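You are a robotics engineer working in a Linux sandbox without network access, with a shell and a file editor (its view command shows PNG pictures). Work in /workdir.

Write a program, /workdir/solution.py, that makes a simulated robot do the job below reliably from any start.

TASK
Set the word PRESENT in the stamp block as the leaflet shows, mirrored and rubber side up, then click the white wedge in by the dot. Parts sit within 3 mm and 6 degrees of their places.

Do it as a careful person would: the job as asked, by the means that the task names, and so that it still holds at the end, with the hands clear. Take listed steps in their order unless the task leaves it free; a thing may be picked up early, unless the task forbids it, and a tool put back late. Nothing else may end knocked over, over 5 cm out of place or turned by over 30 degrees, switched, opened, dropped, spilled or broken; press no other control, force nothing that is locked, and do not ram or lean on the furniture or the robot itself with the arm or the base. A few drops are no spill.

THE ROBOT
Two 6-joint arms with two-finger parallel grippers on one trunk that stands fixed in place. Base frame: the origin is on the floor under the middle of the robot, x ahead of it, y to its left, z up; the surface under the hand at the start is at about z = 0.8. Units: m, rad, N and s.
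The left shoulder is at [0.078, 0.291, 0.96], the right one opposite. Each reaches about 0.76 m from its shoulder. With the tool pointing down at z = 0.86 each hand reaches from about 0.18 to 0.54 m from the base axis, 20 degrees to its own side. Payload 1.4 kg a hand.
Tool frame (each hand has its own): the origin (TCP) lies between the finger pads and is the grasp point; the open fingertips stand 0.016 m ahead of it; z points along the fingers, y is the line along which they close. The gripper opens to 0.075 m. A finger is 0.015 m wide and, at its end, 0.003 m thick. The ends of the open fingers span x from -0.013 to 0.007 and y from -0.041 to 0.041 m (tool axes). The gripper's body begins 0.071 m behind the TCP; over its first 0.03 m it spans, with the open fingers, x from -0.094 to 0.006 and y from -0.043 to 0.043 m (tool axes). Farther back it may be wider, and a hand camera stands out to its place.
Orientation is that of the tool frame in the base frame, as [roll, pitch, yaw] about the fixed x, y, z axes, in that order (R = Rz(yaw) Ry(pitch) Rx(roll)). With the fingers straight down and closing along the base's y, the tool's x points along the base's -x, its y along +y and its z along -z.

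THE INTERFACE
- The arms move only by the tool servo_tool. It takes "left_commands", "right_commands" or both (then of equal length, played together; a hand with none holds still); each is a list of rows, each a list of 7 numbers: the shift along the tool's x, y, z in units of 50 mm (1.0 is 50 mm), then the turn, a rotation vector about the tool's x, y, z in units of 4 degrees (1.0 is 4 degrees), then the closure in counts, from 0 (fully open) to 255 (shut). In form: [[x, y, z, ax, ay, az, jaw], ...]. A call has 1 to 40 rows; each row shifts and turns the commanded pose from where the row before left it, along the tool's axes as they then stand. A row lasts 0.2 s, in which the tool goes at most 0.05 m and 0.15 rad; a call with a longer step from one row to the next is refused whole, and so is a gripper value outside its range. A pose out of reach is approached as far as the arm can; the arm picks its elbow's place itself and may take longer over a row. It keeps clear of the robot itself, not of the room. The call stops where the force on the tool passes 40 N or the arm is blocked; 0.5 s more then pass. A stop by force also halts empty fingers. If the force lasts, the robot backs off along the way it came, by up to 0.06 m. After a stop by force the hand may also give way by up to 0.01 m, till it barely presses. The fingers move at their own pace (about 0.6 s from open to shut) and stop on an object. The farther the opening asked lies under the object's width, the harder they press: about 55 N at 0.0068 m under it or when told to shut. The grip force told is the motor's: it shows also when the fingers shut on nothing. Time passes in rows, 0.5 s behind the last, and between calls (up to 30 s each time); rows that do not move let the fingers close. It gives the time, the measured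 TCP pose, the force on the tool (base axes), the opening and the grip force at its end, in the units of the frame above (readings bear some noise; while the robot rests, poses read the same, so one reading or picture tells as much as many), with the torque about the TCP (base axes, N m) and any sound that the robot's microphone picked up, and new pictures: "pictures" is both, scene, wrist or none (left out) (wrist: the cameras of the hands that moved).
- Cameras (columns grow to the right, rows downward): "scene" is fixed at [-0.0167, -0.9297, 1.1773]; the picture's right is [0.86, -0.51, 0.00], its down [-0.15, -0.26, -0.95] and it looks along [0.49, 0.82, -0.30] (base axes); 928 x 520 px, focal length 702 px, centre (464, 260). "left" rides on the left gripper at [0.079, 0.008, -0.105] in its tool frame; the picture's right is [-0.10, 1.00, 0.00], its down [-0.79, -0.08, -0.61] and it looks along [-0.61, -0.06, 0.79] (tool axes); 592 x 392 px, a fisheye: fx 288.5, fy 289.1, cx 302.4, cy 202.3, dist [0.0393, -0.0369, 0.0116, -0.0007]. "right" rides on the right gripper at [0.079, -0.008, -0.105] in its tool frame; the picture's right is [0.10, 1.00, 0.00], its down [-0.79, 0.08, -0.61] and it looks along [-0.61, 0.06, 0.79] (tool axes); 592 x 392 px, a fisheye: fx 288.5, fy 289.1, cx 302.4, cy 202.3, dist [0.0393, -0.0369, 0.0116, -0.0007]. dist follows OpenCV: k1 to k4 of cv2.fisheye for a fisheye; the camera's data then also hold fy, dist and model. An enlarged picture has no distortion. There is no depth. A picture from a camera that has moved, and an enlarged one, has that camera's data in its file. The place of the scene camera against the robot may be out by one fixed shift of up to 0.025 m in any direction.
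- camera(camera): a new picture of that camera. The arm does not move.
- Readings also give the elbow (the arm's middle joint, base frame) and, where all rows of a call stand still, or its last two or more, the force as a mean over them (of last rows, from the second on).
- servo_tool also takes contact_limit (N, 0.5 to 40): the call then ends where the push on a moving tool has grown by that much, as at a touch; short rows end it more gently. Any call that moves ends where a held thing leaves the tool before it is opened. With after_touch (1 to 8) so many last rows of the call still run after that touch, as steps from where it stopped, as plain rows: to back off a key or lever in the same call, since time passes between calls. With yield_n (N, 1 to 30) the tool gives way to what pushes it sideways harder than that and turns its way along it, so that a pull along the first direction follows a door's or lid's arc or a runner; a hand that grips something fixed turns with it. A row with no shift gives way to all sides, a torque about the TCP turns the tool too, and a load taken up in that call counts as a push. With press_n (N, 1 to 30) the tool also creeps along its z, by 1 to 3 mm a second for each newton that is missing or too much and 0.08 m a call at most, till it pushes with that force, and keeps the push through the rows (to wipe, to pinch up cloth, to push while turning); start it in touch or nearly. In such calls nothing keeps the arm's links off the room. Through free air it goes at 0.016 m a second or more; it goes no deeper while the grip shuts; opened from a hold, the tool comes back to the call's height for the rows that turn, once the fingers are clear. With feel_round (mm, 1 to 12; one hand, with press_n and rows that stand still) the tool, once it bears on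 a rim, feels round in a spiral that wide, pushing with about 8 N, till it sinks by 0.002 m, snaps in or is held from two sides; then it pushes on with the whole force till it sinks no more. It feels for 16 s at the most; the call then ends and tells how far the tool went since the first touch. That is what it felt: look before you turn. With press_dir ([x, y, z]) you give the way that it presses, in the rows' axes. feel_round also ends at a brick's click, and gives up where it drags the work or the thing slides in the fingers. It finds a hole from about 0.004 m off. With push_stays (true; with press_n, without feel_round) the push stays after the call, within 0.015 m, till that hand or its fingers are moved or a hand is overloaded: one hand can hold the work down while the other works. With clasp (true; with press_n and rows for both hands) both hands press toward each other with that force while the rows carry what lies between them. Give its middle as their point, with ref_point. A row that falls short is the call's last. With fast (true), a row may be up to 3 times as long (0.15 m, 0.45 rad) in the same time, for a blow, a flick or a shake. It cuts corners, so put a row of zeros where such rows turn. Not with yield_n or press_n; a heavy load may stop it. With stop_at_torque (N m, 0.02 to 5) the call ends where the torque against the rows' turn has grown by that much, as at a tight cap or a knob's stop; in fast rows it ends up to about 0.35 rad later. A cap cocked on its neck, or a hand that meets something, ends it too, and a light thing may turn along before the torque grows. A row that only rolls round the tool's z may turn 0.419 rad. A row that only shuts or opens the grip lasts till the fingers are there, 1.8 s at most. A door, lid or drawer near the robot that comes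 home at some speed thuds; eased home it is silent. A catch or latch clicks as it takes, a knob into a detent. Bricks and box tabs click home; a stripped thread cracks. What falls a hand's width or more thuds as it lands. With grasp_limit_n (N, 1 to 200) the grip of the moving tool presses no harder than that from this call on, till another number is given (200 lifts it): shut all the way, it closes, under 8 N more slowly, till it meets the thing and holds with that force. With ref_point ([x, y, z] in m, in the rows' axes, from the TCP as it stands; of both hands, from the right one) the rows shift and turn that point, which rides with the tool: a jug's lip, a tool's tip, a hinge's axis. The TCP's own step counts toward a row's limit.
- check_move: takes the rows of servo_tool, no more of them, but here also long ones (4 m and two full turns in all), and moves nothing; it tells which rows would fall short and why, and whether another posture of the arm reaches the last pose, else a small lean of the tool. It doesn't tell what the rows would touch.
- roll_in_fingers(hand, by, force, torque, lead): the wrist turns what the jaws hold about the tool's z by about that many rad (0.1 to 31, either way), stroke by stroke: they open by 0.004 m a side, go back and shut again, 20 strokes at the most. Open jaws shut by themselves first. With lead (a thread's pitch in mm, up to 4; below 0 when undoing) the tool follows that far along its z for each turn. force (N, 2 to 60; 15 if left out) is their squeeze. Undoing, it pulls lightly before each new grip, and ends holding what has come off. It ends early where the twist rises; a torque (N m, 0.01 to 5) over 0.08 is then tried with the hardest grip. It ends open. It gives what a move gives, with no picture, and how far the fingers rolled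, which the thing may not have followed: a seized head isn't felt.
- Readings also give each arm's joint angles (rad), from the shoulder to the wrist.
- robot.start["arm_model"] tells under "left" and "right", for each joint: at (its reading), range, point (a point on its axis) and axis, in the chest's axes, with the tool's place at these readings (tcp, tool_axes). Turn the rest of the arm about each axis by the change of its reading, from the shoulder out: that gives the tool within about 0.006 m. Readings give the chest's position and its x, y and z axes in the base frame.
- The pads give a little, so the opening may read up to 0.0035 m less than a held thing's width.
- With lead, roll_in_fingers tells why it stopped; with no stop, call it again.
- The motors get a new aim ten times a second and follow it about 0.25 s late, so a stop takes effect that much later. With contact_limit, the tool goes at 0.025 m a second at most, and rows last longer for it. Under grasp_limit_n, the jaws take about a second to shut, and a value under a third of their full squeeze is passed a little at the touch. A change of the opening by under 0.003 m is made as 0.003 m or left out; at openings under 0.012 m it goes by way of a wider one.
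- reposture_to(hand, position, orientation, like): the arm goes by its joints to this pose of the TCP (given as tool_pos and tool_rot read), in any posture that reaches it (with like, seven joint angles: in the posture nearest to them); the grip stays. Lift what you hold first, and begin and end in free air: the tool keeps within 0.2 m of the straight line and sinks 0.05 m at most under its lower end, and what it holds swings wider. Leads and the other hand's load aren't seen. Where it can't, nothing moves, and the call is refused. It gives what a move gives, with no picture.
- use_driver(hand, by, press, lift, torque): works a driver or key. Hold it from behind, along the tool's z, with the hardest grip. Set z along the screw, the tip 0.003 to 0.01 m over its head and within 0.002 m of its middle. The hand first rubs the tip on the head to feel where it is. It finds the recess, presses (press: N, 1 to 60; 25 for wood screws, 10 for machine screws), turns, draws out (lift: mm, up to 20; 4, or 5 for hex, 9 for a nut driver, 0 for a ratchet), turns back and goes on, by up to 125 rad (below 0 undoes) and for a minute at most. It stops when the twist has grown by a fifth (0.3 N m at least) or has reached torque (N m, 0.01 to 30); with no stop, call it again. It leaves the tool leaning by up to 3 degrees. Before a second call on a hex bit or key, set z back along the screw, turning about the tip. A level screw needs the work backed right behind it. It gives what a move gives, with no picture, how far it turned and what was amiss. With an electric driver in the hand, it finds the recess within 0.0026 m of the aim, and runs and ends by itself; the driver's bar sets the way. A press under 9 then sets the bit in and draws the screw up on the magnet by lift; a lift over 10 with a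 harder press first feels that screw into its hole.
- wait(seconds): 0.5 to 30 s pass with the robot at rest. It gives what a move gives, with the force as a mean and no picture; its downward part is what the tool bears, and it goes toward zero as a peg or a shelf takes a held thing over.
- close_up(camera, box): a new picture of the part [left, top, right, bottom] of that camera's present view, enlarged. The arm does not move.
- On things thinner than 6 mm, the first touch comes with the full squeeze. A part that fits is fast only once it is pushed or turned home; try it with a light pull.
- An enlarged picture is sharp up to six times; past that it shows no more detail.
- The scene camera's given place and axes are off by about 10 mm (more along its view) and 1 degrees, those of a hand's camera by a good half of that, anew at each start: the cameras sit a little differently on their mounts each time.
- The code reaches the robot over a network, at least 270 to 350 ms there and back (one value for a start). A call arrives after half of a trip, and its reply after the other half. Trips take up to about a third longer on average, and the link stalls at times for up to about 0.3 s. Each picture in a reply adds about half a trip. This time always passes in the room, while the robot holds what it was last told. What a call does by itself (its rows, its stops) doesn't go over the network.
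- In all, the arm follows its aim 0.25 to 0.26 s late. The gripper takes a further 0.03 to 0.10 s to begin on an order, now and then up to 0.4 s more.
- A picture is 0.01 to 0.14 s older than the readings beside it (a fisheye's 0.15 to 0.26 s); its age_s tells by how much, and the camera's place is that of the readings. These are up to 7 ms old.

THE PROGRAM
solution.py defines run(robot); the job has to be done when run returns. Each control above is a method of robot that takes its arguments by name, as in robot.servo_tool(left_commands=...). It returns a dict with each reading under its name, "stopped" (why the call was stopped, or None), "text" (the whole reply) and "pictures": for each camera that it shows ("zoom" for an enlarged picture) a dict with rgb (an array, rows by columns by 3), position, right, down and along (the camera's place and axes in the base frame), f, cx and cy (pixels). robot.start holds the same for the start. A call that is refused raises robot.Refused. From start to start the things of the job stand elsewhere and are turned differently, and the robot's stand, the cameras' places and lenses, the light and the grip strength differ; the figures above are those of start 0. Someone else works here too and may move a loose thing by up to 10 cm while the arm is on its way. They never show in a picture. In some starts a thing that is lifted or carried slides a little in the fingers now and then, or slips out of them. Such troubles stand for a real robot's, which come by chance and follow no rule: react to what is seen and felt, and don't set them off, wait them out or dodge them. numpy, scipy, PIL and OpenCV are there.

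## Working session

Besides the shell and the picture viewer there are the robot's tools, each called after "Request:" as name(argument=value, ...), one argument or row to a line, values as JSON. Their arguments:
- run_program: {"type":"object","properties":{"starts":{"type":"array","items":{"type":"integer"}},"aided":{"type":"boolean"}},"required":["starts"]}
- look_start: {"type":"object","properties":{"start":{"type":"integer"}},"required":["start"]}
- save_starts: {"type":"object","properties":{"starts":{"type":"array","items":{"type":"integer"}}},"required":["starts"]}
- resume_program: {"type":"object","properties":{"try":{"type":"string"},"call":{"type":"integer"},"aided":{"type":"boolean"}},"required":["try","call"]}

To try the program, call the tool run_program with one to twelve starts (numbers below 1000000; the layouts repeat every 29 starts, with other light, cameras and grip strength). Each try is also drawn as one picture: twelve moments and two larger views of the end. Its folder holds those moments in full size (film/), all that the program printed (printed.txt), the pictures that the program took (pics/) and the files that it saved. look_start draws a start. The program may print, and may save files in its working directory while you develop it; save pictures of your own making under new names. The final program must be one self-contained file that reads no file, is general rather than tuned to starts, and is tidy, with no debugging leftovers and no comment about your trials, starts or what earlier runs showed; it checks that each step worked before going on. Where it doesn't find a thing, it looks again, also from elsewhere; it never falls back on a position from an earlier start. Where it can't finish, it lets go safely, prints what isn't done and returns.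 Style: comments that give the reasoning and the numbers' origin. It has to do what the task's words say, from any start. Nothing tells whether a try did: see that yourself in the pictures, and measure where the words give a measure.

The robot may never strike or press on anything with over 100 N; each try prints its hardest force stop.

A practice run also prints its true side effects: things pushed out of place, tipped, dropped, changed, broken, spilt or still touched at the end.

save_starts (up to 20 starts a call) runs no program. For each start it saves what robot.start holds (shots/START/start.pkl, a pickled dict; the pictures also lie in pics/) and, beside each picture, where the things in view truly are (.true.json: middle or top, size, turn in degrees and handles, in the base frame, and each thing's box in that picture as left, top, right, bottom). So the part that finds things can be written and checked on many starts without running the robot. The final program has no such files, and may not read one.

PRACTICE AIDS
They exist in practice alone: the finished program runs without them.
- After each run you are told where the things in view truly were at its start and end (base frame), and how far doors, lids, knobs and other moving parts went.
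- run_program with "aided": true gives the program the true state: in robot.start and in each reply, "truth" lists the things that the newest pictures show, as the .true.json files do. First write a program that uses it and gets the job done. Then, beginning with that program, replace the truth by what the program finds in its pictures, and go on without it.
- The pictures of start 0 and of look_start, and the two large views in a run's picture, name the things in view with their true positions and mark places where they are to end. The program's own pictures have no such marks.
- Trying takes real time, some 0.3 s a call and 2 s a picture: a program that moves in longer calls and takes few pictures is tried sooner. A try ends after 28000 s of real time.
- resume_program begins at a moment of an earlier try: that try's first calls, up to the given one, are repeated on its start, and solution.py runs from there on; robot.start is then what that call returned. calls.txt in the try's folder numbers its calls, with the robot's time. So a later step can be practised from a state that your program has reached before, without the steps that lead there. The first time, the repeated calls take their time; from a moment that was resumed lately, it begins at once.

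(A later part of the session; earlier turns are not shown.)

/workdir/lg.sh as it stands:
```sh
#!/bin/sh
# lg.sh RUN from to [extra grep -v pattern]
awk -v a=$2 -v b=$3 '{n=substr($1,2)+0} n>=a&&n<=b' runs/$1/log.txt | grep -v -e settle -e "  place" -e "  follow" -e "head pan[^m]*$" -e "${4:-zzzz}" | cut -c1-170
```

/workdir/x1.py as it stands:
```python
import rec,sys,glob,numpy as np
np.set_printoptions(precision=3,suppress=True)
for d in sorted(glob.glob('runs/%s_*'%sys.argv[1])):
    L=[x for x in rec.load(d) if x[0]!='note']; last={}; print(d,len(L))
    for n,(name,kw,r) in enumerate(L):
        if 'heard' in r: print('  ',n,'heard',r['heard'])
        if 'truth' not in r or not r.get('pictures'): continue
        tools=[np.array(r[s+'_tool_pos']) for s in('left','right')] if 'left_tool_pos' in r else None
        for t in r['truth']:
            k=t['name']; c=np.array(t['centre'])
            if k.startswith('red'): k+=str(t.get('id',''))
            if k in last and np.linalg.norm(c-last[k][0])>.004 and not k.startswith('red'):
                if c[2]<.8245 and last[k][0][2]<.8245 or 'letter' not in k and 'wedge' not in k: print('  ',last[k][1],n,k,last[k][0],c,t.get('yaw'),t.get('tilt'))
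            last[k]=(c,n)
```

```bash
cd /workdir && wc -l src/*.py && cat src/9_job.py
```

```text
   114 src/0_head.py
    75 src/1_arm.py
   167 src/2_things.py
   161 src/3_view.py
   291 src/4_find.py
   174 src/5_scene.py
    73 src/6_room.py
   310 src/7_hand.py
   208 src/8_plan.py
   691 src/9_job.py
  2264 total
# ---------------------------------------------------------------------------------------------
# Looking
# ---------------------------------------------------------------------------------------------

# Scores of merit(): in close-ups true poses get over 0.6 and false ones under 0.55; wide pictures
# show less, and what they suggest is always checked in a close-up before it is gripped.
SURE, LIKELY = 0.57, 0.48
# Places from which views cover the board and the table round it.
SEARCH_PLACES = [(0.06, -0.13), (-0.1, -0.16), (0.06, 0.02), (-0.12, 0.0), (-0.1, 0.17), (0.04, 0.17), (0, -0.25),
                 (0.09, -0.06), (0.08, -0.2)]
# The middles of 41 mm tiles that cover the board and 8 cm of the table round it.
TILES = grid(np.linspace(-0.195, 0.135, 9), np.linspace(-0.29, 0.29, 15), [0])
TILES[:, 2] = ground(TILES) + 0.008


class Bench:
    """What is known of the things on the table, and the looking that keeps it true."""

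    def __init__(self, robot):
        self.hands = [Hand(robot, side) for side in SIDES]
        self.hand = self.hands[0]                  # the one at work; the other waits at home
        self.word = [Part(*entry) for entry in WORD]
        self.stamps, self.wedge = self.word[:-1], self.word[-1]
        self.parts = self.word + [Part(*entry) for entry in SPARES]
        self.leaflet = None
        self.ruled_out = []                        # colours and places that proved to be no part

    def others(self, part=None):
        return [other for other in self.parts if other.pose is not None and other is not part]

    def solids(self, part=None):
        """What may hide this part: the block, the board, the leaflet and all other parts."""
        poses = [(other, other.pose) for other in self.others(part) if not other.lost]
        if self.hand.load and self.hand.load[0] is not part:
            poses.append((self.hand.load[0], self.hand.tool @ self.hand.load[1]))
        parts = [carried(T, [other.solid])[0] for other, T in poses]
        return FIXTURE.solids + [solid(sheet_corners(self.leaflet))] + parts

    def room(self, part=None, hand=None):
        """All but this part. A lost one still counts where it was, in case it was only overlooked."""
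        hand = hand or self.hand
        other = self.hands[hand is self.hands[0]]
        return Room(self.others(part), self.leaflet, hand.base, other.tool_at(other.home))

    def use(self, hand):
        if hand is not self.hand:
            self.hand.travel(self.hand.home, self.room())
            self.hand = hand

    # ----- The first look round

    def leave_start(self):
        """Brings both hands home, away from the leaflet's stand, which is as high as they are."""
        for hand in self.hands:
            hand.get_in_step()
            start = hand.reading
            x, y, z = start[:3, 3]
            places = []
            if z < 0.95:
                # A low hand has the leaning sheet over it or before it, and steps out first.
                places = [(x, y + 0.11, z), (x - 0.1, y + 0.11, z + 0.1)] if x > 0.4 else [(x - 0.06, y, z)]
                places.append((min(x - 0.06, 0.28), places[-1][1], 1.03))
            hand.follow([ik(hand.side, pose(start[:3, :3], place)) for place in places] + [hand.home], 0.025)

    def calibrate(self, hand):
        """Finds the camera's true place on the gripper, against several backgrounds if need be."""
        mounts = []
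        for shift in (None, (0, 0), (0.04, -0.08), (-0.03, -0.04), (0.04, 0)):
            if shift is None:
                picture = hand.robot.start["pictures"][hand.side]
            else:
                place = (shift[0], shift[1] * SIDES[hand.side], 0)
                hand.follow([ik(hand.side, pose(p=place) @ fk(hand.side, hand.home))])
                picture = hand.picture()
            mounts += [mount for mount in [fit_mount(picture, hand.side, hand.opening)] if mount is not None]
            if len(mounts) == 2:
                break
        if not mounts:
            raise Setback(f"the {hand.side} camera does not show the fingers clearly")
        hand.mount = mounts[0] @ twist(untwist(inv(mounts[0]) @ mounts[-1]) / 2)

    def find_block(self, hand):
        """Looks for the block from one high place after another."""
        s = SIDES[hand.side]
        for x, y, yaw, tilt in ((0.33, 0.12, -25, 10), (0.36, 0.08, -20, 28), (0.3, 0.03, -10, 10),
                                (0.3, 0.15, -45, 10), (0.27, 0.2, -10, 10), (0.27, 0.1, 0, 10)):
            hand.follow([ik(hand.side, pose(attitude(yaw * s, tilt), (x, y * s, 1.0)))])
            picture = hand.picture()
            for guess in guess_block(hand.view_of(picture)):
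                hand.base = inv(guess)
                view = hand.view_of(picture)
                if hand.place(view, FIXTURE.solids):
                    return view
            hand.base = np.eye(4)
        raise Setback("the stamp block was not found")

    def survey(self):
        """Finds the cameras' places, the block and the leaflet."""
        self.leave_start()
        for hand in self.hands:
            self.calibrate(hand)
        left, right = self.hands
        views = [self.find_block(left)]
        # From its home the right hand sees the leaflet, and mostly the block too.
        right.base = twist(left.errors[6:12]) @ left.base
        views.append(right.look(FIXTURE.solids))
        if not views[-1].placed:
            left.follow([left.home])
            right.base = np.eye(4)
            bypass = ik(right.side, pose(p=(0.02, 0.22, 0)) @ fk(right.side, right.home))    # round the leaflet
            right.follow([bypass])
            self.find_block(right)
            right.follow([bypass, right.home])
            views[-1] = right.look(FIXTURE.solids)
        for shift in ((0, 0.08, 0), (0.02, 0.14, 0.02), None):
            self.leaflet, match = find_leaflet(views)
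            log("leaflet", self.leaflet[:2, 3], match)
            if match > 0.7 or shift is None:       # its drawings in full view give about 1.1
                break
            right.follow([ik(right.side, pose(p=shift) @ fk(right.side, right.home))])
            views.append(right.look(FIXTURE.solids))
            right.follow([right.home])
        self.notice(views[0])

    def look_round(self):
        """Looks for all parts before any is touched, as a hand might knock one that it has overlooked."""
        # A dazzled hand will do little of the looking, so it first learns its arm's errors at the block.
        for hand in (hand for hand in self.hands if hand.dazzled):
            eyes = []
            for distance in (0.26, 0.22, 0.18, 0.18):
                self.go_and_see(np.zeros(3), distance, seen_from=eyes, hands=[hand])
                eyes.append(hand.look(self.solids()).eye)
        for point in ((-0.05, 0.1, BOARD_Z), (-0.05, -0.13, BOARD_Z)):
            self.go_and_see(np.array(point), 0.27)
            self.examine(self.look())
        for part in self.parts:
            if part.lost:
                self.search(part, 1)
        # Either E will do for either place; they are taken from right to left.
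        first, second = (part for part in self.stamps if part.name == "E")
        if not first.lost and not second.lost and first.pose[1, 3] > second.pose[1, 3]:
            first.pose, second.pose = second.pose, first.pose
            first.detail, second.detail = second.detail, first.detail
        return True

    # ----- Looking for parts

    def go_and_see(self, point, distance, wanted=UP, seen_from=(), part=None, hands=None):
        """Brings a camera to where it sees a point, or a part there, from about the wanted
        direction, and from elsewhere than before."""
        yaws, tilts, offs = grid(np.arange(-120, 121, 15), np.arange(-35, 21, 5), (4, 12, 20)).T
        R = attitude(yaws, tilts)
        options = []
        for hand in hands or self.hands:
            # The point is to show so many degrees above the picture's middle, where the fingers end.
            rays = (R @ hand.mount[:3, :3] @ rot(0, rad(offs)))[..., 2]
            room = self.room(hand=hand)
            for reach in distance * np.array([1, 1.2, 1.5]):
                eyes = point - reach * rays
                tools = pose(R, eyes - R @ hand.mount[:3, 3])
                q = hand.solve(tools)
                ok = np.flatnonzero(joint_room(q) > 0.06)
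                ok = ok[hand.clearances(q[ok], room, FULL_OPENING).min(1, initial=1) > 0.02]
                # Seen from 20 degrees aside, a part shows its sides as well as its top.
                cost = ((np.arccos(-rays[ok] @ wanted) - rad(20)) / rad(20)) ** 2
                for eye in seen_from:
                    cost += 4 * ramp(norm(rays[ok] - unit(point - eye), axis=1), 0.6, 0.2)
                cost += 3 * hidden(point, eyes[ok], self.solids(part) if part else [])
                cost += 8 * hidden(point, eyes[ok], [room.sheet], 0.015)
                # The block should be in the picture too, to place it by.
                block = apply(inv(tools[ok] @ hand.mount), grid([0], (-BLOCK_Y, 0, BLOCK_Y), [0]))
                slopes = block[..., :2] / block[..., 2:].clip(0.01)
                cost += 1 - ((np.abs(slopes[..., 0]) < 1.2) & (np.abs(slopes[..., 1] + 0.25) < 0.45)).mean(1)
                cost += 0.4 * norm(q[ok] - hand.joints, axis=1) + 0.7 * (hand is not self.hand)
                cost += 3 * (reach / distance - 1) + 6 * hand.dazzled
                options += [(c, hand, q[k]) for c, k in zip(cost, ok)]
        for _, hand, q in sorted(options, key=lambda option: option[0])[:48:4]:
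            if hand.route(q, self.room(hand=hand), FULL_OPENING, 0.006):
                self.use(hand)
                hand.jaw = FULL_OPENING
                return hand.travel(q, self.room())
        raise Setback("no camera can be brought to see that place")

    def look(self):
        """A picture by the hand at work, from which all that is known is brought up to date."""
        view = self.hand.look(self.solids())
        if view.placed:
            self.notice(view)
        return view

    def notice(self, view):
        """Marks loose stamps that are no longer where they were as lost, and looks for the lost ones."""
        for part in self.others():
            if part.lost or part.seated or not part.colour:
                continue
            solids, middle = self.solids(part), part.pose[:3, 3]
            if view.scale(middle) < 0.9 or view.sees(apply(part.pose, part.skin[::7]), solids).mean() < 0.6:
                continue
            likeness = view.likeness(sample(view.rgb, view.pixels(apply(part.pose, part.spots))), part.colour)
            if likeness[[BODY, RUBBER]].max(0).mean() < 0.06:
                log("  gone", part.name, middle)
                part.lost = True
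            elif view.scale(middle) > 1.35 * part.detail:
                self.adopt([part], view, [middle])
        lost = [part for part in self.parts if part.lost and part.colour]
        spots = colour_spots(view, {part.colour for part in lost}, self.solids()) if lost else {}
        for part in lost:
            self.adopt([part], view, spots[part.colour])

    def is_open(self, part, place):
        """Whether a place is neither another part's nor ruled out for this one."""
        taken = [other.pose[:3, 3] for other in self.others(part) if not other.lost]
        taken += [spot for colour, spot in self.ruled_out if colour == part.colour]
        if self.hand.load:
            taken.append((self.hand.tool @ self.hand.load[1])[:3, 3])
        on_block = (np.abs(place[:2]) < (BLOCK_X, BLOCK_Y)).all()
        return all(norm(place - spot) > 0.013 for spot in taken) and (part in self.word or not on_block)

    def adopt(self, parts, view, places, least=LIKELY, radius=15):
        """Takes the best pose of any of these parts within radius (mm) of any place, if it is good enough."""
        found = [(*locate(view, part, place, radius, self.solids(part))[0], part)
                 for part, place in product(parts, places) if self.is_open(part, place)]
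        found = [(score, T, part) for score, T, part in found if score > least and self.is_open(part, T[:3, 3])]
        if found:
            score, T, part = ranked(found)[0]
            part.pose, part.detail, part.lost = T, view.scale(T[:3, 3]), False
            log("  adopt", part.name, "%.2f" % score, describe(T, part))

    def examine(self, view, least=SURE):
        """Checks in close-ups the patches of colour that might be lost parts. A pale patch may be
        the wedge, or any stamp seen from straight above."""
        colours = sorted({part.colour for part in self.parts if part.lost and part.colour}) + [None]
        for colour, places in colour_spots(view, colours, self.solids()).items():
            for place in places:
                parts = [part for part in self.parts
                         if part.lost and colour in (None, part.colour) and self.is_open(part, place)]
                if parts:
                    self.adopt(parts, self.hand.enlarge(view, place, 0.075), [place], least)

    def comb(self, view, point, board_too):
        """On the table's white paper the wedge shows by faint edges alone, and only in close-ups.
        So these are taken tile by tile, from a point outward."""
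        tiles = TILES[(board_too | (ground(TILES) == TABLE_Z)) & view.sees(TILES, self.solids())]
        for tile in sorted(tiles, key=lambda tile: norm(tile - point)):
            if self.wedge.lost and norm(tile - point) < 0.125:
                self.adopt([self.wedge], self.hand.enlarge(view, tile, 0.085), [tile], radius=29)

    def search(self, part, rounds):
        """Looks where the part was last, then goes on with its rounds over the board, each from
        other sides than those before. Tells whether something like the part has turned up."""
        def found_at(x, y, distance, seen_from, thorough):
            point = np.array([x, y, BOARD_Z])
            self.go_and_see(point, distance, seen_from=seen_from)
            view = self.look()
            if part.lost:
                self.examine(view, LIKELY if thorough else SURE)
            if part is self.wedge:
                self.comb(view, point, thorough)
            return not part.lost

        if part.pose is not None and found_at(*part.pose[:2, 3], 0.23, [], True):
            return True
        for _ in range(rounds * len(SEARCH_PLACES)):
            done, k = divmod(len(part.sought), len(SEARCH_PLACES))
            if done > 1 and k == 0:                # it may have been ruled out wrongly, or taken for another
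                self.ruled_out.clear()
                for other in self.parts:
                    other.lost = not other.seated
            try:
                distance = (0.22, 0.18, 0.28)[done % 3]
< truncated lines 282-409 >
...rt.pose, part.detail = part.settled(flattened(self.hand.tool @ held)), 0
        return part

    def let_go(self):
        """Opens the fingers a little and draws them up."""
        hand = self.hand
        room = self.room(self.release() if hand.load else None)
        hand.set_jaw(hand.opening + 0.012)
        hand.rise(0.035, room)

    def carry(self, T):
        hand = self.hand
        hand.travel(hand.solve(T @ inv(hand.load[1])), self.room())

    def put_down(self, T):
        hand = self.hand
        self.carry(pose(p=0.022 * UP) @ T)
        tool = T @ inv(hand.load[1])               # a slip in the fingers must not turn the hand
        self.check_load()
        part, held = hand.load
        tool = part.settled(tool @ held) @ inv(held)
        self.check_room(tool, load=hand.load)
        hand.straight(tool, free=False)
        hand.settle(tool, (0.005, 0.005, 0.002), free=False)
        self.let_go()

    def recover(self):
        """Frees the hand: what it still holds goes down where there is room."""
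        hand = self.hand
        for attempt in range(6):
            try:
                if hand.load and hand.is_empty():
                    self.release().lost = True
                if not hand.load:
                    # Above the parts it is free already, and higher up it might meet the leaflet.
                    tip = apply(hand.tool, TIP[:1])[0]
                    return self.let_go() if tip[2] < ground(tip) + 0.032 else None
                hand.rise(0.025, self.room())
                self.check_load()
                (part, held), room = hand.load, self.room()
                tips = Rotation.from_rotvec(np.outer(rad([0, 90, -90]), hand.tool[:3, 1])).as_matrix()
                faces = np.array([flattened(pose(R) @ hand.tool @ held)[:3, :3] for R in tips])
                R = (rot(2, rad(np.arange(0, 360, 15)))[:, None] @ faces).reshape(-1, 1, 3, 3)
                poses = part.settled(pose(R, free_places(room)).reshape(-1, 4, 4))
                costs = hand.strain(poses @ inv(held), room, hand.opening + 0.01) + poses[:, 2, 2] * -0.5
                return self.put_down(poses[np.argsort(costs)[3 * attempt]])
            except Setback:
                log("RECOVER")
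                continue
        if hand.load:                              # no better place can be reached: straight down
            part, held = hand.load
            hand.straight(part.settled(hand.tool @ held) @ inv(held), free=False)
        self.let_go()

    # ----- The slot

    def place_of(self, part):
        """The y of a part's middle in the finished row."""
        widths = [2 * other.half[0] for other in self.word[:self.word.index(part)]]
        return SLOT_Y - sum(widths) - part.half[0]

    def entry_of(self, part):
        """The y at which a part comes down: a little short of the row, but a stamp within the slot."""
        end = min([SLOT_Y] + [other.pose[1, 3] - other.half[0] for other in self.stamps if other.seated])
        return max(end - part.half[0] - INSERT_GAP, (end - SLOT_Y) / 2 if part.colour else -np.inf)

    def stands_in_row(self, part, T):
        """Whether the part at T stands in the slot the right way round, and at most 9 mm short, so
        that the next can push it home. Until it clicks, the wedge stands up to 3 mm high."""
        x, y, z = T[:3, 3]
        turned = min(difference(part, T, pose(goal[:3, :3], T[:3, 3])) for goal in slot_poses(part, 0))
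        return (turned < 0.003 and abs(x) < 0.003 and -0.009 < y - self.place_of(part) < 0.005
                and z - part.half[2] < SLOT_Z + 0.0043)

    def seat(self, part):
        """Notes that the part is in the row, and has pushed the earlier ones along."""
        part.seated, part.lost = True, False
        short = np.clip(self.place_of(part) - part.pose[1, 3] - 0.002, 0, None)
        for other in self.stamps[:self.word.index(part) + 1]:
            y = max(self.place_of(other) - short, -1 if other is part else other.pose[1, 3])
            other.pose = pose(rot(2, -np.pi / 2), (0, y, SLOT_Z + other.half[2]))

    def insert(self, goal):
        """Brings the held part down at goal, pushes it up to the row and leaves it in the slot."""
        hand, part = self.hand, self.hand.load[0]
        entry, place, depth = goal[1, 3], self.place_of(part), INSERT_DEPTH
        aside = np.zeros(3)

        def foot():
            return apply(hand.tool @ hand.load[1], [-part.half[2] * UP])[0]

        def move_foot(y, z, free=False):
            hand.straight(pose(goal[:3, :3], aside + (0, y, z + part.half[2])) @ inv(hand.load[1]), 0.006, free)

        def check():
            if not self.check_load():
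                raise Setback(f"the {part.name} cannot be made out in the fingers")
            self.check_room(goal @ inv(hand.load[1]))

        def slide():
            aside[1] = 0
            for push in (0.004, 0.007, 0.01):
                move_foot(place + push, -depth)
                log("slid", push, "lag %.1f z %.1f" % ((place + push - foot()[1]) * 1e3, foot()[2] * 1e3), hand.reply[hand.side + "_force"])
                if foot()[1] < place + push - 0.003 or foot()[2] > -0.0025:    # it has met the row, or risen out
                    break
            return foot()[2] < -0.004

        self.carry(pose(p=(INSERT_DEPTH + 0.024) * UP) @ goal)
        check()
        self.row_in_doubt = True
        move_foot(entry, 0.019, free=True)         # lined up while still above the row's letters
        move_foot(entry, 0.005, free=True)
        log("beside", ((foot() - (0, entry, 0)) * 1e3).round(1), hand.reply[hand.side + "_force"])
        if foot()[2] > 0.011:
            raise Setback(f"the {part.name} has come down on something")
        if part is self.wedge:
            # The slot has just 1.2 mm to spare for it, so from over the rim it first closes up the row.
            move_foot(place + 0.002, 0.004)
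            log("closed", ((foot() - (0, place, 0)) * 1e3).round(1), hand.reply[hand.side + "_force"])
            entry = place - 0.0006
        # The slot's play and the foot's chamfer take in about 1.2 mm of error, and the arm scatters
        # by nearly as much. So it tries lightly, and lifts off again if the part stops on the rim.
        for attempt in range(10):
            if attempt % 3 == 0:
                check()
            move_foot(entry, -depth)
            if foot()[2] < -0.0025:
                check()
            log("down", ((foot() - (0, entry, 0)) * 1e3).round(1), (aside * 1e3).round(1), np.degrees(untwist(hand.tool @ hand.load[1] @ inv(goal))[3:]).round(1), hand.reply[hand.side + "_force"])
            if foot()[2] >= -0.0025:
                aside[:2] = (aside - 0.35 * (foot() - (0, entry, 0)))[:2].clip(-0.0025, 0.0025)
            elif part is self.wedge or slide():
                break
            else:                                  # in some postures the arm ends its moves high
                depth = min(depth + 0.003, 0.013)
            move_foot(entry, max(foot()[2], 0) + 0.005, free=bool(part.colour))
        else:
            raise Setback(f"the {part.name} does not go into the slot")
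        y = min(foot()[1], place)
        self.let_go()
        part.pose, part.detail = pose(goal[:3, :3], (0, y, SLOT_Z + part.half[2])), np.inf
        for either in self.hands:                  # a push on the block may slide the board a little
            either.covariance += 0.0015 ** 2 * SLIDE

    def check_seat(self, part, view):
        """Whether a close-up from that view shows the part standing in the row as it was put."""
        zoom, solids = self.hand.enlarge(view, part.pose[:3, 3], 0.07), self.solids(part)
        starts = [pose(p=(0, shift, 0)) @ part.pose for shift in (0, -0.003, 0.003, -0.006, 0.006)]
        prior = firmness((0.001, 0.01, 0.0005 if part.colour else 0.003, 0.01, 0.01, 0.03))
        poses = [fit_part(zoom, part, start, lambda _: start, prior, solids) for start in starts]
        # The expected pose gets a head start. The wedge needs more, as the slot hides its foot and
        # the little that shows suits other poses nearly as well.
        found = ranked((merit(zoom, part, T, solids) + (0.02 if part.colour else 0.08), T) for T in poses)
        score, T = ranked(found + locate(zoom, part, found[0][1][:3, 3], 10, solids))[0]
        log("seat", part.name, "%.2f expected %.2f" % (score, found[0][0]), self.stands_in_row(part, T), describe(T, part), show(zoom, part, T))
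        if score < SURE or not self.stands_in_row(part, T):
            return False
        part.pose = T
        return True

    def look_over(self):
        """The parts of the row that none of up to three looks at it shows in their places."""
        doubtful, views = [part for part in self.word if part.seated], []
        while doubtful and len(views) < 3:
            middle = np.array([0, np.mean([self.place_of(part) for part in doubtful]), 0])
            self.go_and_see(middle, 0.19, seen_from=[view.eye for view in views])
            views.append(self.look())
            if views[-1].placed:
                doubtful = [part for part in doubtful if not self.check_seat(part, views[-1])]
        if doubtful and not any(view.placed for view in views):
            raise Setback("the block is no longer where it was")
        return doubtful

    # ----- The steps

    def advance(self, part):
        """Brings the part one grasp nearer to its place in the row."""
        plan = self.pick(part)
        cost, direct, T = plan.destination(self.hand.load[1], self.room())
        log("destination", "%.2f" % cost, direct, describe(T), "tilt %.0f" % tilt_of((T @ inv(self.hand.load[1]))[:3, :3]))
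        if not np.isfinite(cost):
            raise Setback(f"the {part.name} sits badly in the fingers")
        if direct:
            self.insert(T)
            if self.check_seat(part, self.look()):
                self.seat(part)
                self.row_in_doubt = part is self.wedge             # the full row is looked over anyway
        else:
            self.put_down(T)

    def take_out(self, part):
        """Lays a part from the block back on the board, where all of it can be seen."""
        part.seated = False
        self.inspect(part)
        if part.on_block:
            self.row_in_doubt = True
            self.pick(part)
            self.recover()

    def press_wedge(self):
        """Presses on the wedge with the shut fingertips until it clicks."""
        # The fingertips lie across the slot, to keep off the taller stamp beside the wedge. Leaning
        # by 15 degrees, they press with their front edge, and that stands right under the wrist.
        wedge, tip = self.wedge, np.array([0.006, 0, 0.016])
        yaws, tilts, _ = grid(np.arange(-30, 31, 10), np.arange(5, 41, 5), [0]).T
        R = attitude(yaws, tilts)
        top = np.array([0, self.place_of(wedge) - 0.001, SLOT_Z + 2 * wedge.half[2]])
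        tools = pose(R, top - R @ tip)
        costs = np.array([hand.strain(tools, self.room(wedge, hand), 0.0) + 0.7 * (hand is not self.hand)
                          + np.abs(yaws) / 30 + np.abs(tilts - 15) / 15 + repeats(wedge.tried, hand, R, 12)
                          for hand in self.hands])
        if not np.isfinite(costs.min()):
            raise Setback("no hand reaches the wedge's top")
        which, best = np.unravel_index(costs.argmin(), costs.shape)
        hand, tool = self.hands[which], tools[best]
        wedge.tried.append((hand, R[best]))
        log("press", costs.min(), hand.side, yaws[best], tilts[best])
        self.use(hand)
        hand.jaw, self.row_in_doubt = 0.0, True
        hand.travel(hand.solve(pose(p=0.028 * UP) @ tool), self.room())
        self.look()
        for _ in range(3):                         # until the tips have come down on its middle
            hand.straight(pose(p=0.012 * UP) @ tool)
            self.look()
            hand.straight(tool, 0.006, free=False)
            miss = apply(hand.tool, [tip])[0] - top
            log("landed", miss * 1e3, hand.reply[hand.side + "_force"])
            if (np.abs(miss[:2]) < (0.003, 0.002)).all():
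                break
        # Push fits take up to 30 N, of which the touch gives about 4. Rocking frees a wedge that sticks.
        rocking = 2 * np.array([(0, 0, 0), (1, 0, 0), (0, -1, 0), (-1, 0, 0), (0, 1, 0), (0, 0, 0)])
        for force in (15, 26):
            if not hand.clicked:
                hand.push(tip, rocking - force * UP)
                log("pressed", force, (apply(hand.tool, [tip])[0] - top) * 1e3, hand.reply[hand.side + "_force"], hand.reply.get("heard"))
        hand.straight(pose(p=0.03 * UP) @ tool)
        if not hand.clicked:
            raise Setback("the wedge did not click")

    def go_on(self):
        """Takes the next step, in the leaflet's order, and tells whether the wedge has clicked."""
        if self.clicked:
            return True
        if self.row_in_doubt:
            for part in self.look_over():
                part.seated = False
            self.row_in_doubt = False
        part = next((part for part in self.word if not part.seated), None)
        if part is None:
            self.press_wedge()
            return True
        self.inspect(part)
        # If it is amiss, it and all after it come off the block, starting at the row's open end.
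        amiss = [other for other in self.word[self.word.index(part):] if other.on_block]
        if self.stands_in_row(part, part.pose):
            self.seat(part)
        elif amiss:
            self.take_out(amiss[-1])
        else:
            self.advance(part)
        return False

    def persist(self, step, patience):
        """Repeats a step until it tells that it is through. A setback counts as four steps."""
        trouble = "it did not come out right"
        while patience > 0:
            patience -= 1
            try:
                if step():
                    return
            except (Setback, ValueError, IndexError) as setback:   # the latter from a fit with no data
                log("SETBACK", setback)
                trouble, patience = setback, patience - 3
                self.recover()
        raise Setback(trouble)


def run(robot):
    job = Job(robot)
    try:
        job.survey()
        job.persist(job.look_round, 12)
        job.persist(job.go_on, 120)
        doubts = [f"The last look is unclear on the {part.name}." for part in job.look_over()]
        print("PRESENT is set, and the wedge has clicked in.", *doubts)
    except Setback as setback:
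        missing = [stamp.name for stamp in job.stamps if not stamp.seated] + ["wedge"] * (not job.clicked)
        print(f"Not done: {setback}. Not in place: {', '.join(missing) or 'nothing that is known'}.")
    try:
        if job.leaflet is not None:
            job.hand.travel(job.hand.home, job.room())
    except Setback as setback:
        print(f"The hand stays where it is: {setback}.")
```

```bash
cd /workdir && sed -n 280,412p src/9_job.py
```

```text
        for _ in range(9):
            if part.lost:
                zooms, earlier = [], []
                if not self.search(part, 3):
                    raise Setback(f"the {part.name} was not found")
            before = part.pose[:3, 3]
            wanted = unit(UP + 0.8 * part.pose[:3, 2] * bool(part.colour))
            self.go_and_see(before, 0.17, wanted, [zoom.eye for zoom in zooms], part)
            view = self.look()
            if norm(part.pose[:3, 3] - before) > 0.025:             # it has turned up elsewhere
                zooms, earlier = [], []
                continue
            zooms.append(self.hand.enlarge(view, part.pose[:3, 3], 0.075))
            solids = self.solids(part)
            found = locate(zooms[-1], part, part.pose[:3, 3], 14, solids)
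            if earlier:                            # no two views agree to the millimetre, so each judges alone
                found = distinct(part, [(np.mean([locate_near(zoom, part, T, solids)[0] for zoom in zooms]), T)
                                        for _, T in found[:4] + earlier])
            (score, T), (rival, _) = found[:2]
            earlier = found[:3] * view.placed      # poses from an unplaced view may be a centimetre out
            log("inspect", part.name, self.hand.side, "%.2f rival %.2f" % (score, rival), describe(T, part), show(zooms[-1], part, T))
            if score > LIKELY:
                part.pose, part.detail, part.lost = T, zooms[-1].scale(T[:3, 3]), False
            if score > SURE and (view.placed and score > rival + 0.08 or len(zooms) == 3):
                return
            if score < LIKELY or len(zooms) == 3:
                self.ruled_out.append((part.colour, before))
                part.lost = True
        raise Setback(f"the {part.name} could not be made out")


# ---------------------------------------------------------------------------------------------
# The job
# ---------------------------------------------------------------------------------------------

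class Job(Bench):
    """Takes the parts to the slot, one after the other."""

    row_in_doubt = False                           # whether a hand may have upset it since the last look

    @property
    def clicked(self):
        return any(hand.clicked for hand in self.hands)

    # ----- Taking and putting down

    def check_place(self, part):
        """Refines a part's pose from where the hand stands, just before it is gripped."""
        hand, before = self.hand, part.pose
        view, solids = self.look(), self.solids(part)
        shown, _ = shown_edges(view, part, before, solids)
        if len(shown) < 30 or view.sees(apply(before, part.skin), solids).mean() < 0.5:
            log("check", part.name, "hidden")
            return                                 # too little shows from here; the grip will tell
        zoom = hand.enlarge(view, before[:3, 3], 0.06)
        score, T = locate_near(zoom, part, before, solids)
        log("check", part.name, "%.2f" % score, "%.1f" % (difference(part, T, before) * 1e3), describe(T, part), show(zoom, part, T))
        if score >= LIKELY:
            part.pose, part.lost = T, False
        elif part.colour or not hand.dazzled:      # glare may wash out the white wedge
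            raise Setback(f"the {part.name} is not as it was")

    def check_load(self):
        """Finds how the held part sits in the fingers now. False if the picture does not tell."""
        hand = self.hand
        part, held = hand.load
        view = self.look()
        if hand.is_empty():
            raise Setback(f"the {part.name} has slipped out")
        zoom = hand.enlarge(view, (hand.tool @ held)[:3, 3], 0.06)
        score, now = locate_held(zoom, part, hand.tool, held, self.solids(part))
        log("load", part.name, "%.2f" % score, ((now - held)[:3, 3] * 1e3).round(1), (untwist(now @ inv(held))[4] * 1e3).round(), describe(hand.tool @ now, part), show(zoom, part, hand.tool @ now))
        if score > 0.45:
            hand.load = (part, now)
        return score > 0.45

    def check_room(self, tool, part=None, load=None):
        """Makes sure that the hand still fits at a pose: things may have been moved meanwhile."""
        hand = self.hand
        q = hand.solve(tool)
        opening = hand.opening if hand.load else hand.jaw
        if joint_room(q) < -0.02 or hand.clearances(q, self.room(part), opening, load).min() < -0.004:
            raise Setback("the hand no longer fits where it was to go")

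    def pick(self, part):
        """Takes the part with the first grasp of the best plan for it, and gives that plan."""
        plan = Plan(self.hands, part, self.entry_of(part), [self.room(part, hand) for hand in self.hands])
        hand = plan.hand
        part.tried.append((hand, plan.tool()[:3, :3]))
        self.use(hand)
        hand.jaw = plan.width + SPARE_OPENING
        hand.travel(hand.solve(pose(p=plan.approach) @ plan.tool()), self.room())
        self.check_place(part)
        self.check_room(plan.tool(), part)
        hand.straight(pose(p=0.75 * plan.approach) @ plan.tool())
        hand.straight(plan.tool())
        self.check_place(part)
        hand.settle(plan.tool(), 0.002)
        hand.set_jaw(0.0)
        log("grip", part.name, "%.1f of %.1f" % (hand.opening * 1e3, plan.width * 1e3), hand.reply[hand.side + "_grip_force"])
        # The pads centre the part, and turn its faces parallel to them unless they hold it by its
        # edges. They give by up to 3.5 mm.
        held = inv(hand.tool) @ part.pose
        held[1, 3] = 0
        side = 2 * part.half[np.abs(held[1, :3]).argmax()]
        if not (side if plan.square else 2 * part.half.min()) - 0.0045 < hand.opening < plan.width + 0.002:
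            raise Setback(f"the grip on the {part.name} missed")
        if plan.square or hand.opening < side + 0.001:
            held = flattened(held, np.array([0, 1, 0]))
        hand.load, part.pose = (part, held), None
        hand.rise(0.03, self.room())
        self.check_load()
        part.tried.clear()
        return plan

    def release(self):
        """Notes that the held part now lies below the hand."""
        (part, held), self.hand.load = self.hand.load, None
        part.pose, part.detail = part.settled(flattened(self.hand.tool @ held)), 0
        return part

    def let_go(self):
        """Opens the fingers a little and draws them up."""
        hand = self.hand
        room = self.room(self.release() if hand.load else None)
        hand.set_jaw(hand.opening + 0.012)
        hand.rise(0.035, room)

    def carry(self, T):
        hand = self.hand
        hand.travel(hand.solve(T @ inv(hand.load[1])), self.room())

    def put_down(self, T):
```

```bash
cd /workdir && grep "SETBACK\|BUG\|RECOVER" runs/023_start*/log.txt | cut -c1-170; python3 x1.py 023 2>&1 | tail -60; cat glare.txt; for d in runs/023_start*; do echo $d $(tail -2 $d/log.txt | tr '\n' ' ' | cut -c1-160); done
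```

```text
runs/023_start113/log.txt:[109 204] SETBACK the N cannot be made out in the fingers
runs/023_start113/log.txt:[473 810] SETBACK the grip on the wedge missed
runs/023_start123/log.txt:[15 30] SETBACK no camera can be brought to see that place
runs/023_start123/log.txt:[19 36] SETBACK no camera can be brought to see that place
runs/023_start123/log.txt:[23 42] SETBACK no camera can be brought to see that place
runs/023_start234/log.txt:[471 780] SETBACK the grip on the wedge missed
runs/023_start113 558
   121 123 blue letter stamp [0.395 0.152 0.821] [0.466 0.208 0.821] -104.0 0
   470 477 locking wedge [ 0.593 -0.016  0.811] [ 0.594 -0.019  0.807] -68.0 90
   545 heard snap
runs/023_start123 25
runs/023_start124 406
   393 heard snap
runs/023_start125 405
   33 36 orange letter stamp [ 0.444 -0.11   0.821] [ 0.44  -0.108  0.821] 67.0 0
   392 heard snap
runs/023_start126 470
   456 heard snap
runs/023_start127 459
   182 184 green letter stamp [ 0.379 -0.216  0.821] [ 0.43  -0.214  0.821] 44.0 0
   446 heard snap
runs/023_start131 411
   398 heard snap
runs/023_start212 407
   29 31 orange letter stamp [ 0.444 -0.11   0.821] [ 0.504 -0.138  0.821] 63.0 0
   394 heard snap
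runs/023_start216 368
   19 21 orange letter stamp [ 0.404 -0.179  0.821] [ 0.387 -0.096  0.821] -168.0 0
   355 heard snap
runs/023_start234 553
   540 heard snap
runs/023_start245 371
   358 heard snap
runs/023_start266 336
   323 heard snap
GLARE={123:('left',2.2),124:('left',2.2),125:('right',2.2),126:('right',2.2),131:('right',2.2),127:('left',1.6)}
runs/023_start113 [557 945] follow [-1. 14. -5. 1. 6. 3.] [ 4. -4. 2. -3. 3. 7.] True True real 1953 s, cpu 135 s, 397 MB
runs/023_start123 [24 47] follow [-4. -1. -4. 4. 1. 2.] [-1. -1. -4. 4. 1. 0.] True True real 107 s, cpu 9 s, 381 MB
runs/023_start124 [405 661] follow [-11. -9. -7. 8. 1. -7.] [ 4. 3. -14. 10. -4. 2.] True True real 1414 s, cpu 106 s, 380 MB
runs/023_start125 [404 624] follow [ 2. -5. -18. 14. -4. 6.] [ 0. 18. -32. 17. -2. -0.] True True real 1424 s, cpu 87 s, 364 MB
runs/023_start126 [469 807] follow [-1. -7. 7. -3. -1. -5.] [ 3. -9. 18. -10. 1. 3.] True True real 1616 s, cpu 114 s, 371 MB
runs/023_start127 [458 754] follow [ 1. -5. -17. 9. -4. 1.] [ -1. 6. -15. 4. 2. -2.] True True real 1542 s, cpu 106 s, 397 MB
runs/023_start131 [410 676] follow [-15. -26. 20. -4. 1. -14.] [ 3. -15. 14. -7. -2. 6.] True True real 1432 s, cpu 105 s, 365 MB
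runs/023_start212 [406 674] follow [ -1. 9. -12. 8. -10. 1.] [ 1. 1. -17. 9. -3. 4.] True True real 1428 s, cpu 101 s, 365 MB
runs/023_start216 [367 607] follow [ 1. -15. -2. -5. 1. 3.] [ 1. -2. -2. -2. 2. -0.] True True real 1315 s, cpu 86 s, 365 MB
runs/023_start234 [552 914] follow [ 2. -15. 19. -17. -2. 0.] [ 2. -13. 10. 0. -1. 3.] True True real 1948 s, cpu 149 s, 382 MB
runs/023_start245 [370 573] follow [ -1. -20. 6. -5. 4. 1.] [-3. -1. -5. 3. -1. -1.] True True real 1303 s, cpu 92 s, 365 MB
runs/023_start266 [335 516] follow [ 0. -4. -6. 4. -3. 2.] [-2. -5. -1. -0. -1. 1.] True True real 1226 s, cpu 81 s, 365 MB
```

```bash
cd /workdir && cat src/0_head.py | head -60 && cat ed.py && sed -n 255,280p src/9_job.py
```

```text
"""Set PRESENT in the stamp block, mirrored and rubber side up, and click the wedge in.

The arms' readings are off by millimetres and degrees, so all fine work is judged in the hand
cameras. Each picture is fitted to the block and its board, which tells where that hand truly is.
Parts are found by colour and outline. A part that lies on its side, or that no hand can bring to
the slot the right way round, is first set down elsewhere on the board and taken anew.

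Unless a comment says otherwise, places are in metres in the block's frame: origin in the middle
of its top, x away from the robot, y along the slot away from the dot, z up. A pose is a 4 x 4
matrix, and most helpers also take stacks of them.
"""
from functools import cached_property
from itertools import product

import cv2
import numpy as np
from scipy import sparse
from scipy.spatial import ConvexHull
from scipy.spatial.transform import Rotation

rad = np.radians
norm = np.linalg.norm
UP = np.array([0.0, 0.0, 1.0])


# ---------------------------------------------------------------------------------------------
# Geometry
# ---------------------------------------------------------------------------------------------

def rot(axis, angle):
    """Rotation about the x, y or z axis (0, 1, 2)."""
    angle = np.asarray(angle, float)
    i, j = (axis + 1) % 3, (axis + 2) % 3
    R = np.zeros(angle.shape + (3, 3))
    R[..., axis, axis] = 1
    R[..., i, i] = R[..., j, j] = np.cos(angle)
    R[..., j, i], R[..., i, j] = np.sin(angle), -np.sin(angle)
    return R


def pose(R=np.eye(3), p=(0, 0, 0)):
    R, p = np.asarray(R, float), np.asarray(p, float)
    T = np.zeros(np.broadcast_shapes(R.shape[:-2], p.shape[:-1]) + (4, 4))
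    T[..., :3, :3], T[..., :3, 3], T[..., 3, 3] = R, p, 1
    return T


def inv(T):
    R = np.swapaxes(T[..., :3, :3], -1, -2)
    return pose(R, -(R @ T[..., :3, 3:])[..., 0])


def apply(T, points):
    return np.asarray(points) @ np.swapaxes(T[..., :3, :3], -1, -2) + T[..., None, :3, 3]


def twist(v):
    """The pose of a shift and a rotation vector, given as six numbers."""
    v = np.array(v, float)
    return pose(Rotation.from_rotvec(v[..., 3:]).as_matrix(), v[..., :3])
def sub(f,a,b):
    import glob
    f=glob.glob('/workdir/src/%s*'%f)[0]
    s=open(f).read(); assert s.count(a)==1,(f,a,s.count(a)); open(f,'w').write(s.replace(a,b))
            if part.lost:
                self.examine(view, LIKELY if thorough else SURE)
            if part is self.wedge:
                self.comb(view, point, thorough)
            return not part.lost

        if part.pose is not None and found_at(*part.pose[:2, 3], 0.23, [], True):
            return True
        for _ in range(rounds * len(SEARCH_PLACES)):
            done, k = divmod(len(part.sought), len(SEARCH_PLACES))
            if done > 1 and k == 0:                # it may have been ruled out wrongly, or taken for another
                self.ruled_out.clear()
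                for other in self.parts:
                    other.lost = not other.seated
            try:
                distance = (0.22, 0.18, 0.28)[done % 3]
                if found_at(*SEARCH_PLACES[k], distance, part.sought[k::len(SEARCH_PLACES)], done > 0):
                    return True
            finally:
                part.sought.append((self.hand.tool @ self.hand.mount)[:3, 3])
        return False

    def inspect(self, part):
        """Finds how a part lies, in close-ups from as many sides as it takes to be sure."""
        zooms, earlier = [], []
        for _ in range(9):
```

```bash
cd /workdir && ./lg.sh 023_start113 100 130; ./lg.sh 023_start113 440 480
```

```text
[102 196] load N 0.79 [ 0.  -0.1  0.1] -3.0 (-2.9 30.8 31.5) yaw 90 tilt 1 ERR [ 0.1  6.8 -1.5] dyaw -179 ttilt 12 
[104 200] beside [0.8 0.5 6.9] [0.2, 1.2, 0.9]
[106 200] load N 0.70 [-0.1  0.   0. ] -2.0 (0.8 30.7 19.0) yaw 90 tilt 0 ERR [-0.2  3.7 -1. ] dyaw 180 ttilt 12 
[109 204] load N 0.42 [ 0.1 -0.   0. ] -1.0 (-0.4 32.7 5.4) yaw 90 tilt 0 ERR [-0.4  3.7 -1.6] dyaw -180 ttilt 12 
[109 204] SETBACK the N cannot be made out in the fingers
[112 207] load N 0.80 [-0.1 -0.   0. ] -3.0 (0.2 32.4 24.8) yaw 90 tilt 1 ERR [-0.8  3.4 -1.2] dyaw 180 ttilt 11 
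[114 212]   adopt R 0.73 (-76.4 49.2 -12.1) yaw -156 tilt 0 ERR [-0.4  2.2 -0.1] dyaw -0 ttilt 0
[114 212]   adopt P 0.65 (23.5 143.5 -12.1) yaw 17 tilt 0 ERR [ 1.5  3.5 -0.1] dyaw 2 ttilt 0
[115 212] load N 0.76 [-0. -0.  0.] -3.0 (-109.9 109.3 9.5) yaw 75 tilt 0 ERR [-0.9  4.3 -1.5] dyaw 180 ttilt 11 
[120 222]   adopt N 0.65 (-109.3 112.5 -12.0) yaw 76 tilt 0 ERR [-0.3  0.5 -0. ] dyaw 180 ttilt 0
[121 222] seat T 0.80 expected 0.80 True (-0.4 60.3 2.9) yaw -90 tilt 0 ERR [-0.4  0.3  0.9] dyaw -0 ttilt 0 
[123 229]   gone N [-0.109  0.113 -0.012]
[123 229]   adopt E 0.78 (53.4 208.4 -12.0) yaw -16 tilt 0 ERR [ 0.4  0.4 -0. ] dyaw -0 ttilt 0
[123 229]   adopt N 0.59 (-38.2 167.9 -12.1) yaw -105 tilt 0 ERR [-0.2 -0.1 -0.1] dyaw -1 ttilt 0
[127 240] inspect N left 0.83 rival 0.55 (-37.7 168.7 -12.0) yaw -104 tilt 0 ERR [0.3 0.7 0. ] dyaw -0 ttilt 0 
[127 240] plan N 3.15 left [ 0. -1.  0.] tilt -20 [-0.016  0.004 30.   ]
[130 246] check N 0.77 0.7 (-38.4 168.7 -11.8) yaw -104 tilt 0 ERR [-0.4  0.7  0.2] dyaw -0 ttilt 0 
[440 759] check P 0.93 0.2 (-110.3 -79.5 -11.9) yaw 121 tilt 0 ERR [-0.3  0.5  0.1] dyaw -0 ttilt 0 
[441 762] grip P 21.0 of 22.0 58.9
[444 764] load P 0.88 [0.2 0.2 0.1] -2.0 (-110.3 -79.3 16.3) yaw 121 tilt 1 ERR [-0.3 -0.3  0.3] dyaw 0 ttilt 0 
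[444 764] destination -0.17 True (0.0 -51.9 5.0) yaw -90 tilt 0 tilt -30
[447 773] load P 0.86 [-0.6 -0.   0.8] 7.0 (-0.9 -50.0 36.2) yaw -90 tilt 1 ERR [0.1 0.  0.2] dyaw -0 ttilt 1 
[449 778] beside [-1.1  1.2  6.5] [0.3, 0.8, 1.3]
[451 778] load P 0.86 [ 0.  0. -0.] -0.0 (0.4 -51.7 18.6) yaw -90 tilt 0 ERR [0.4 0.3 0.6] dyaw -0 ttilt 1 
[454 781] load P 0.81 [ 0. -0. -0.] -0.0 (0.1 -51.8 4.8) yaw -90 tilt 0 ERR [0.1 0.2 0.8] dyaw -0 ttilt 1 
[454 781] down [ 0.1  0.1 -7.2] [0. 0. 0.] [ 0.1  0.2 -0. ] [3.8, 0.9, 0.9]
[455 784] slid 0.004 lag 2.9 z -9.5 [-4.1, -2.0, 0.9]
[456 785] slid 0.007 lag 4.9 z -9.6 [-4.6, -2.0, 1.2]
[460 789] seat P 0.92 expected 0.92 True (0.1 -45.3 2.9) yaw -90 tilt 0 ERR [ 0.1 -0.3  0.9] dyaw -0 ttilt 0 
[463 795] inspect wedge right 0.72 rival 0.55 (89.6 -56.1 -22.1) yaw -178 tilt 83 ERR [ 2.6  0.9 -0.1] dyaw -178 ttilt 82 
[463 795] plan wedge 5.43 right [0. 0. 1.] tilt 35 [ 1.411 -3.66  30.   ]
[466 801] check wedge 0.55 1.0 (88.8 -56.1 -21.5) yaw -179 tilt 82 ERR [1.8 0.9 0.5] dyaw -179 ttilt 82 
[470 805] check wedge 0.50 1.2 (88.1 -56.5 -20.9) yaw 180 tilt 82 ERR [1.1 0.5 1.1] dyaw 180 ttilt 82 
[473 810] grip wedge 0.0 of 20.5 45.2
[473 810] SETBACK the grip on the wedge missed
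[478 817] inspect wedge right 0.50 rival 0.43 (85.9 -60.6 -20.5) yaw -159 tilt 92 ERR [-2.1 -0.6  5.5] dyaw -91 ttilt 90 
```

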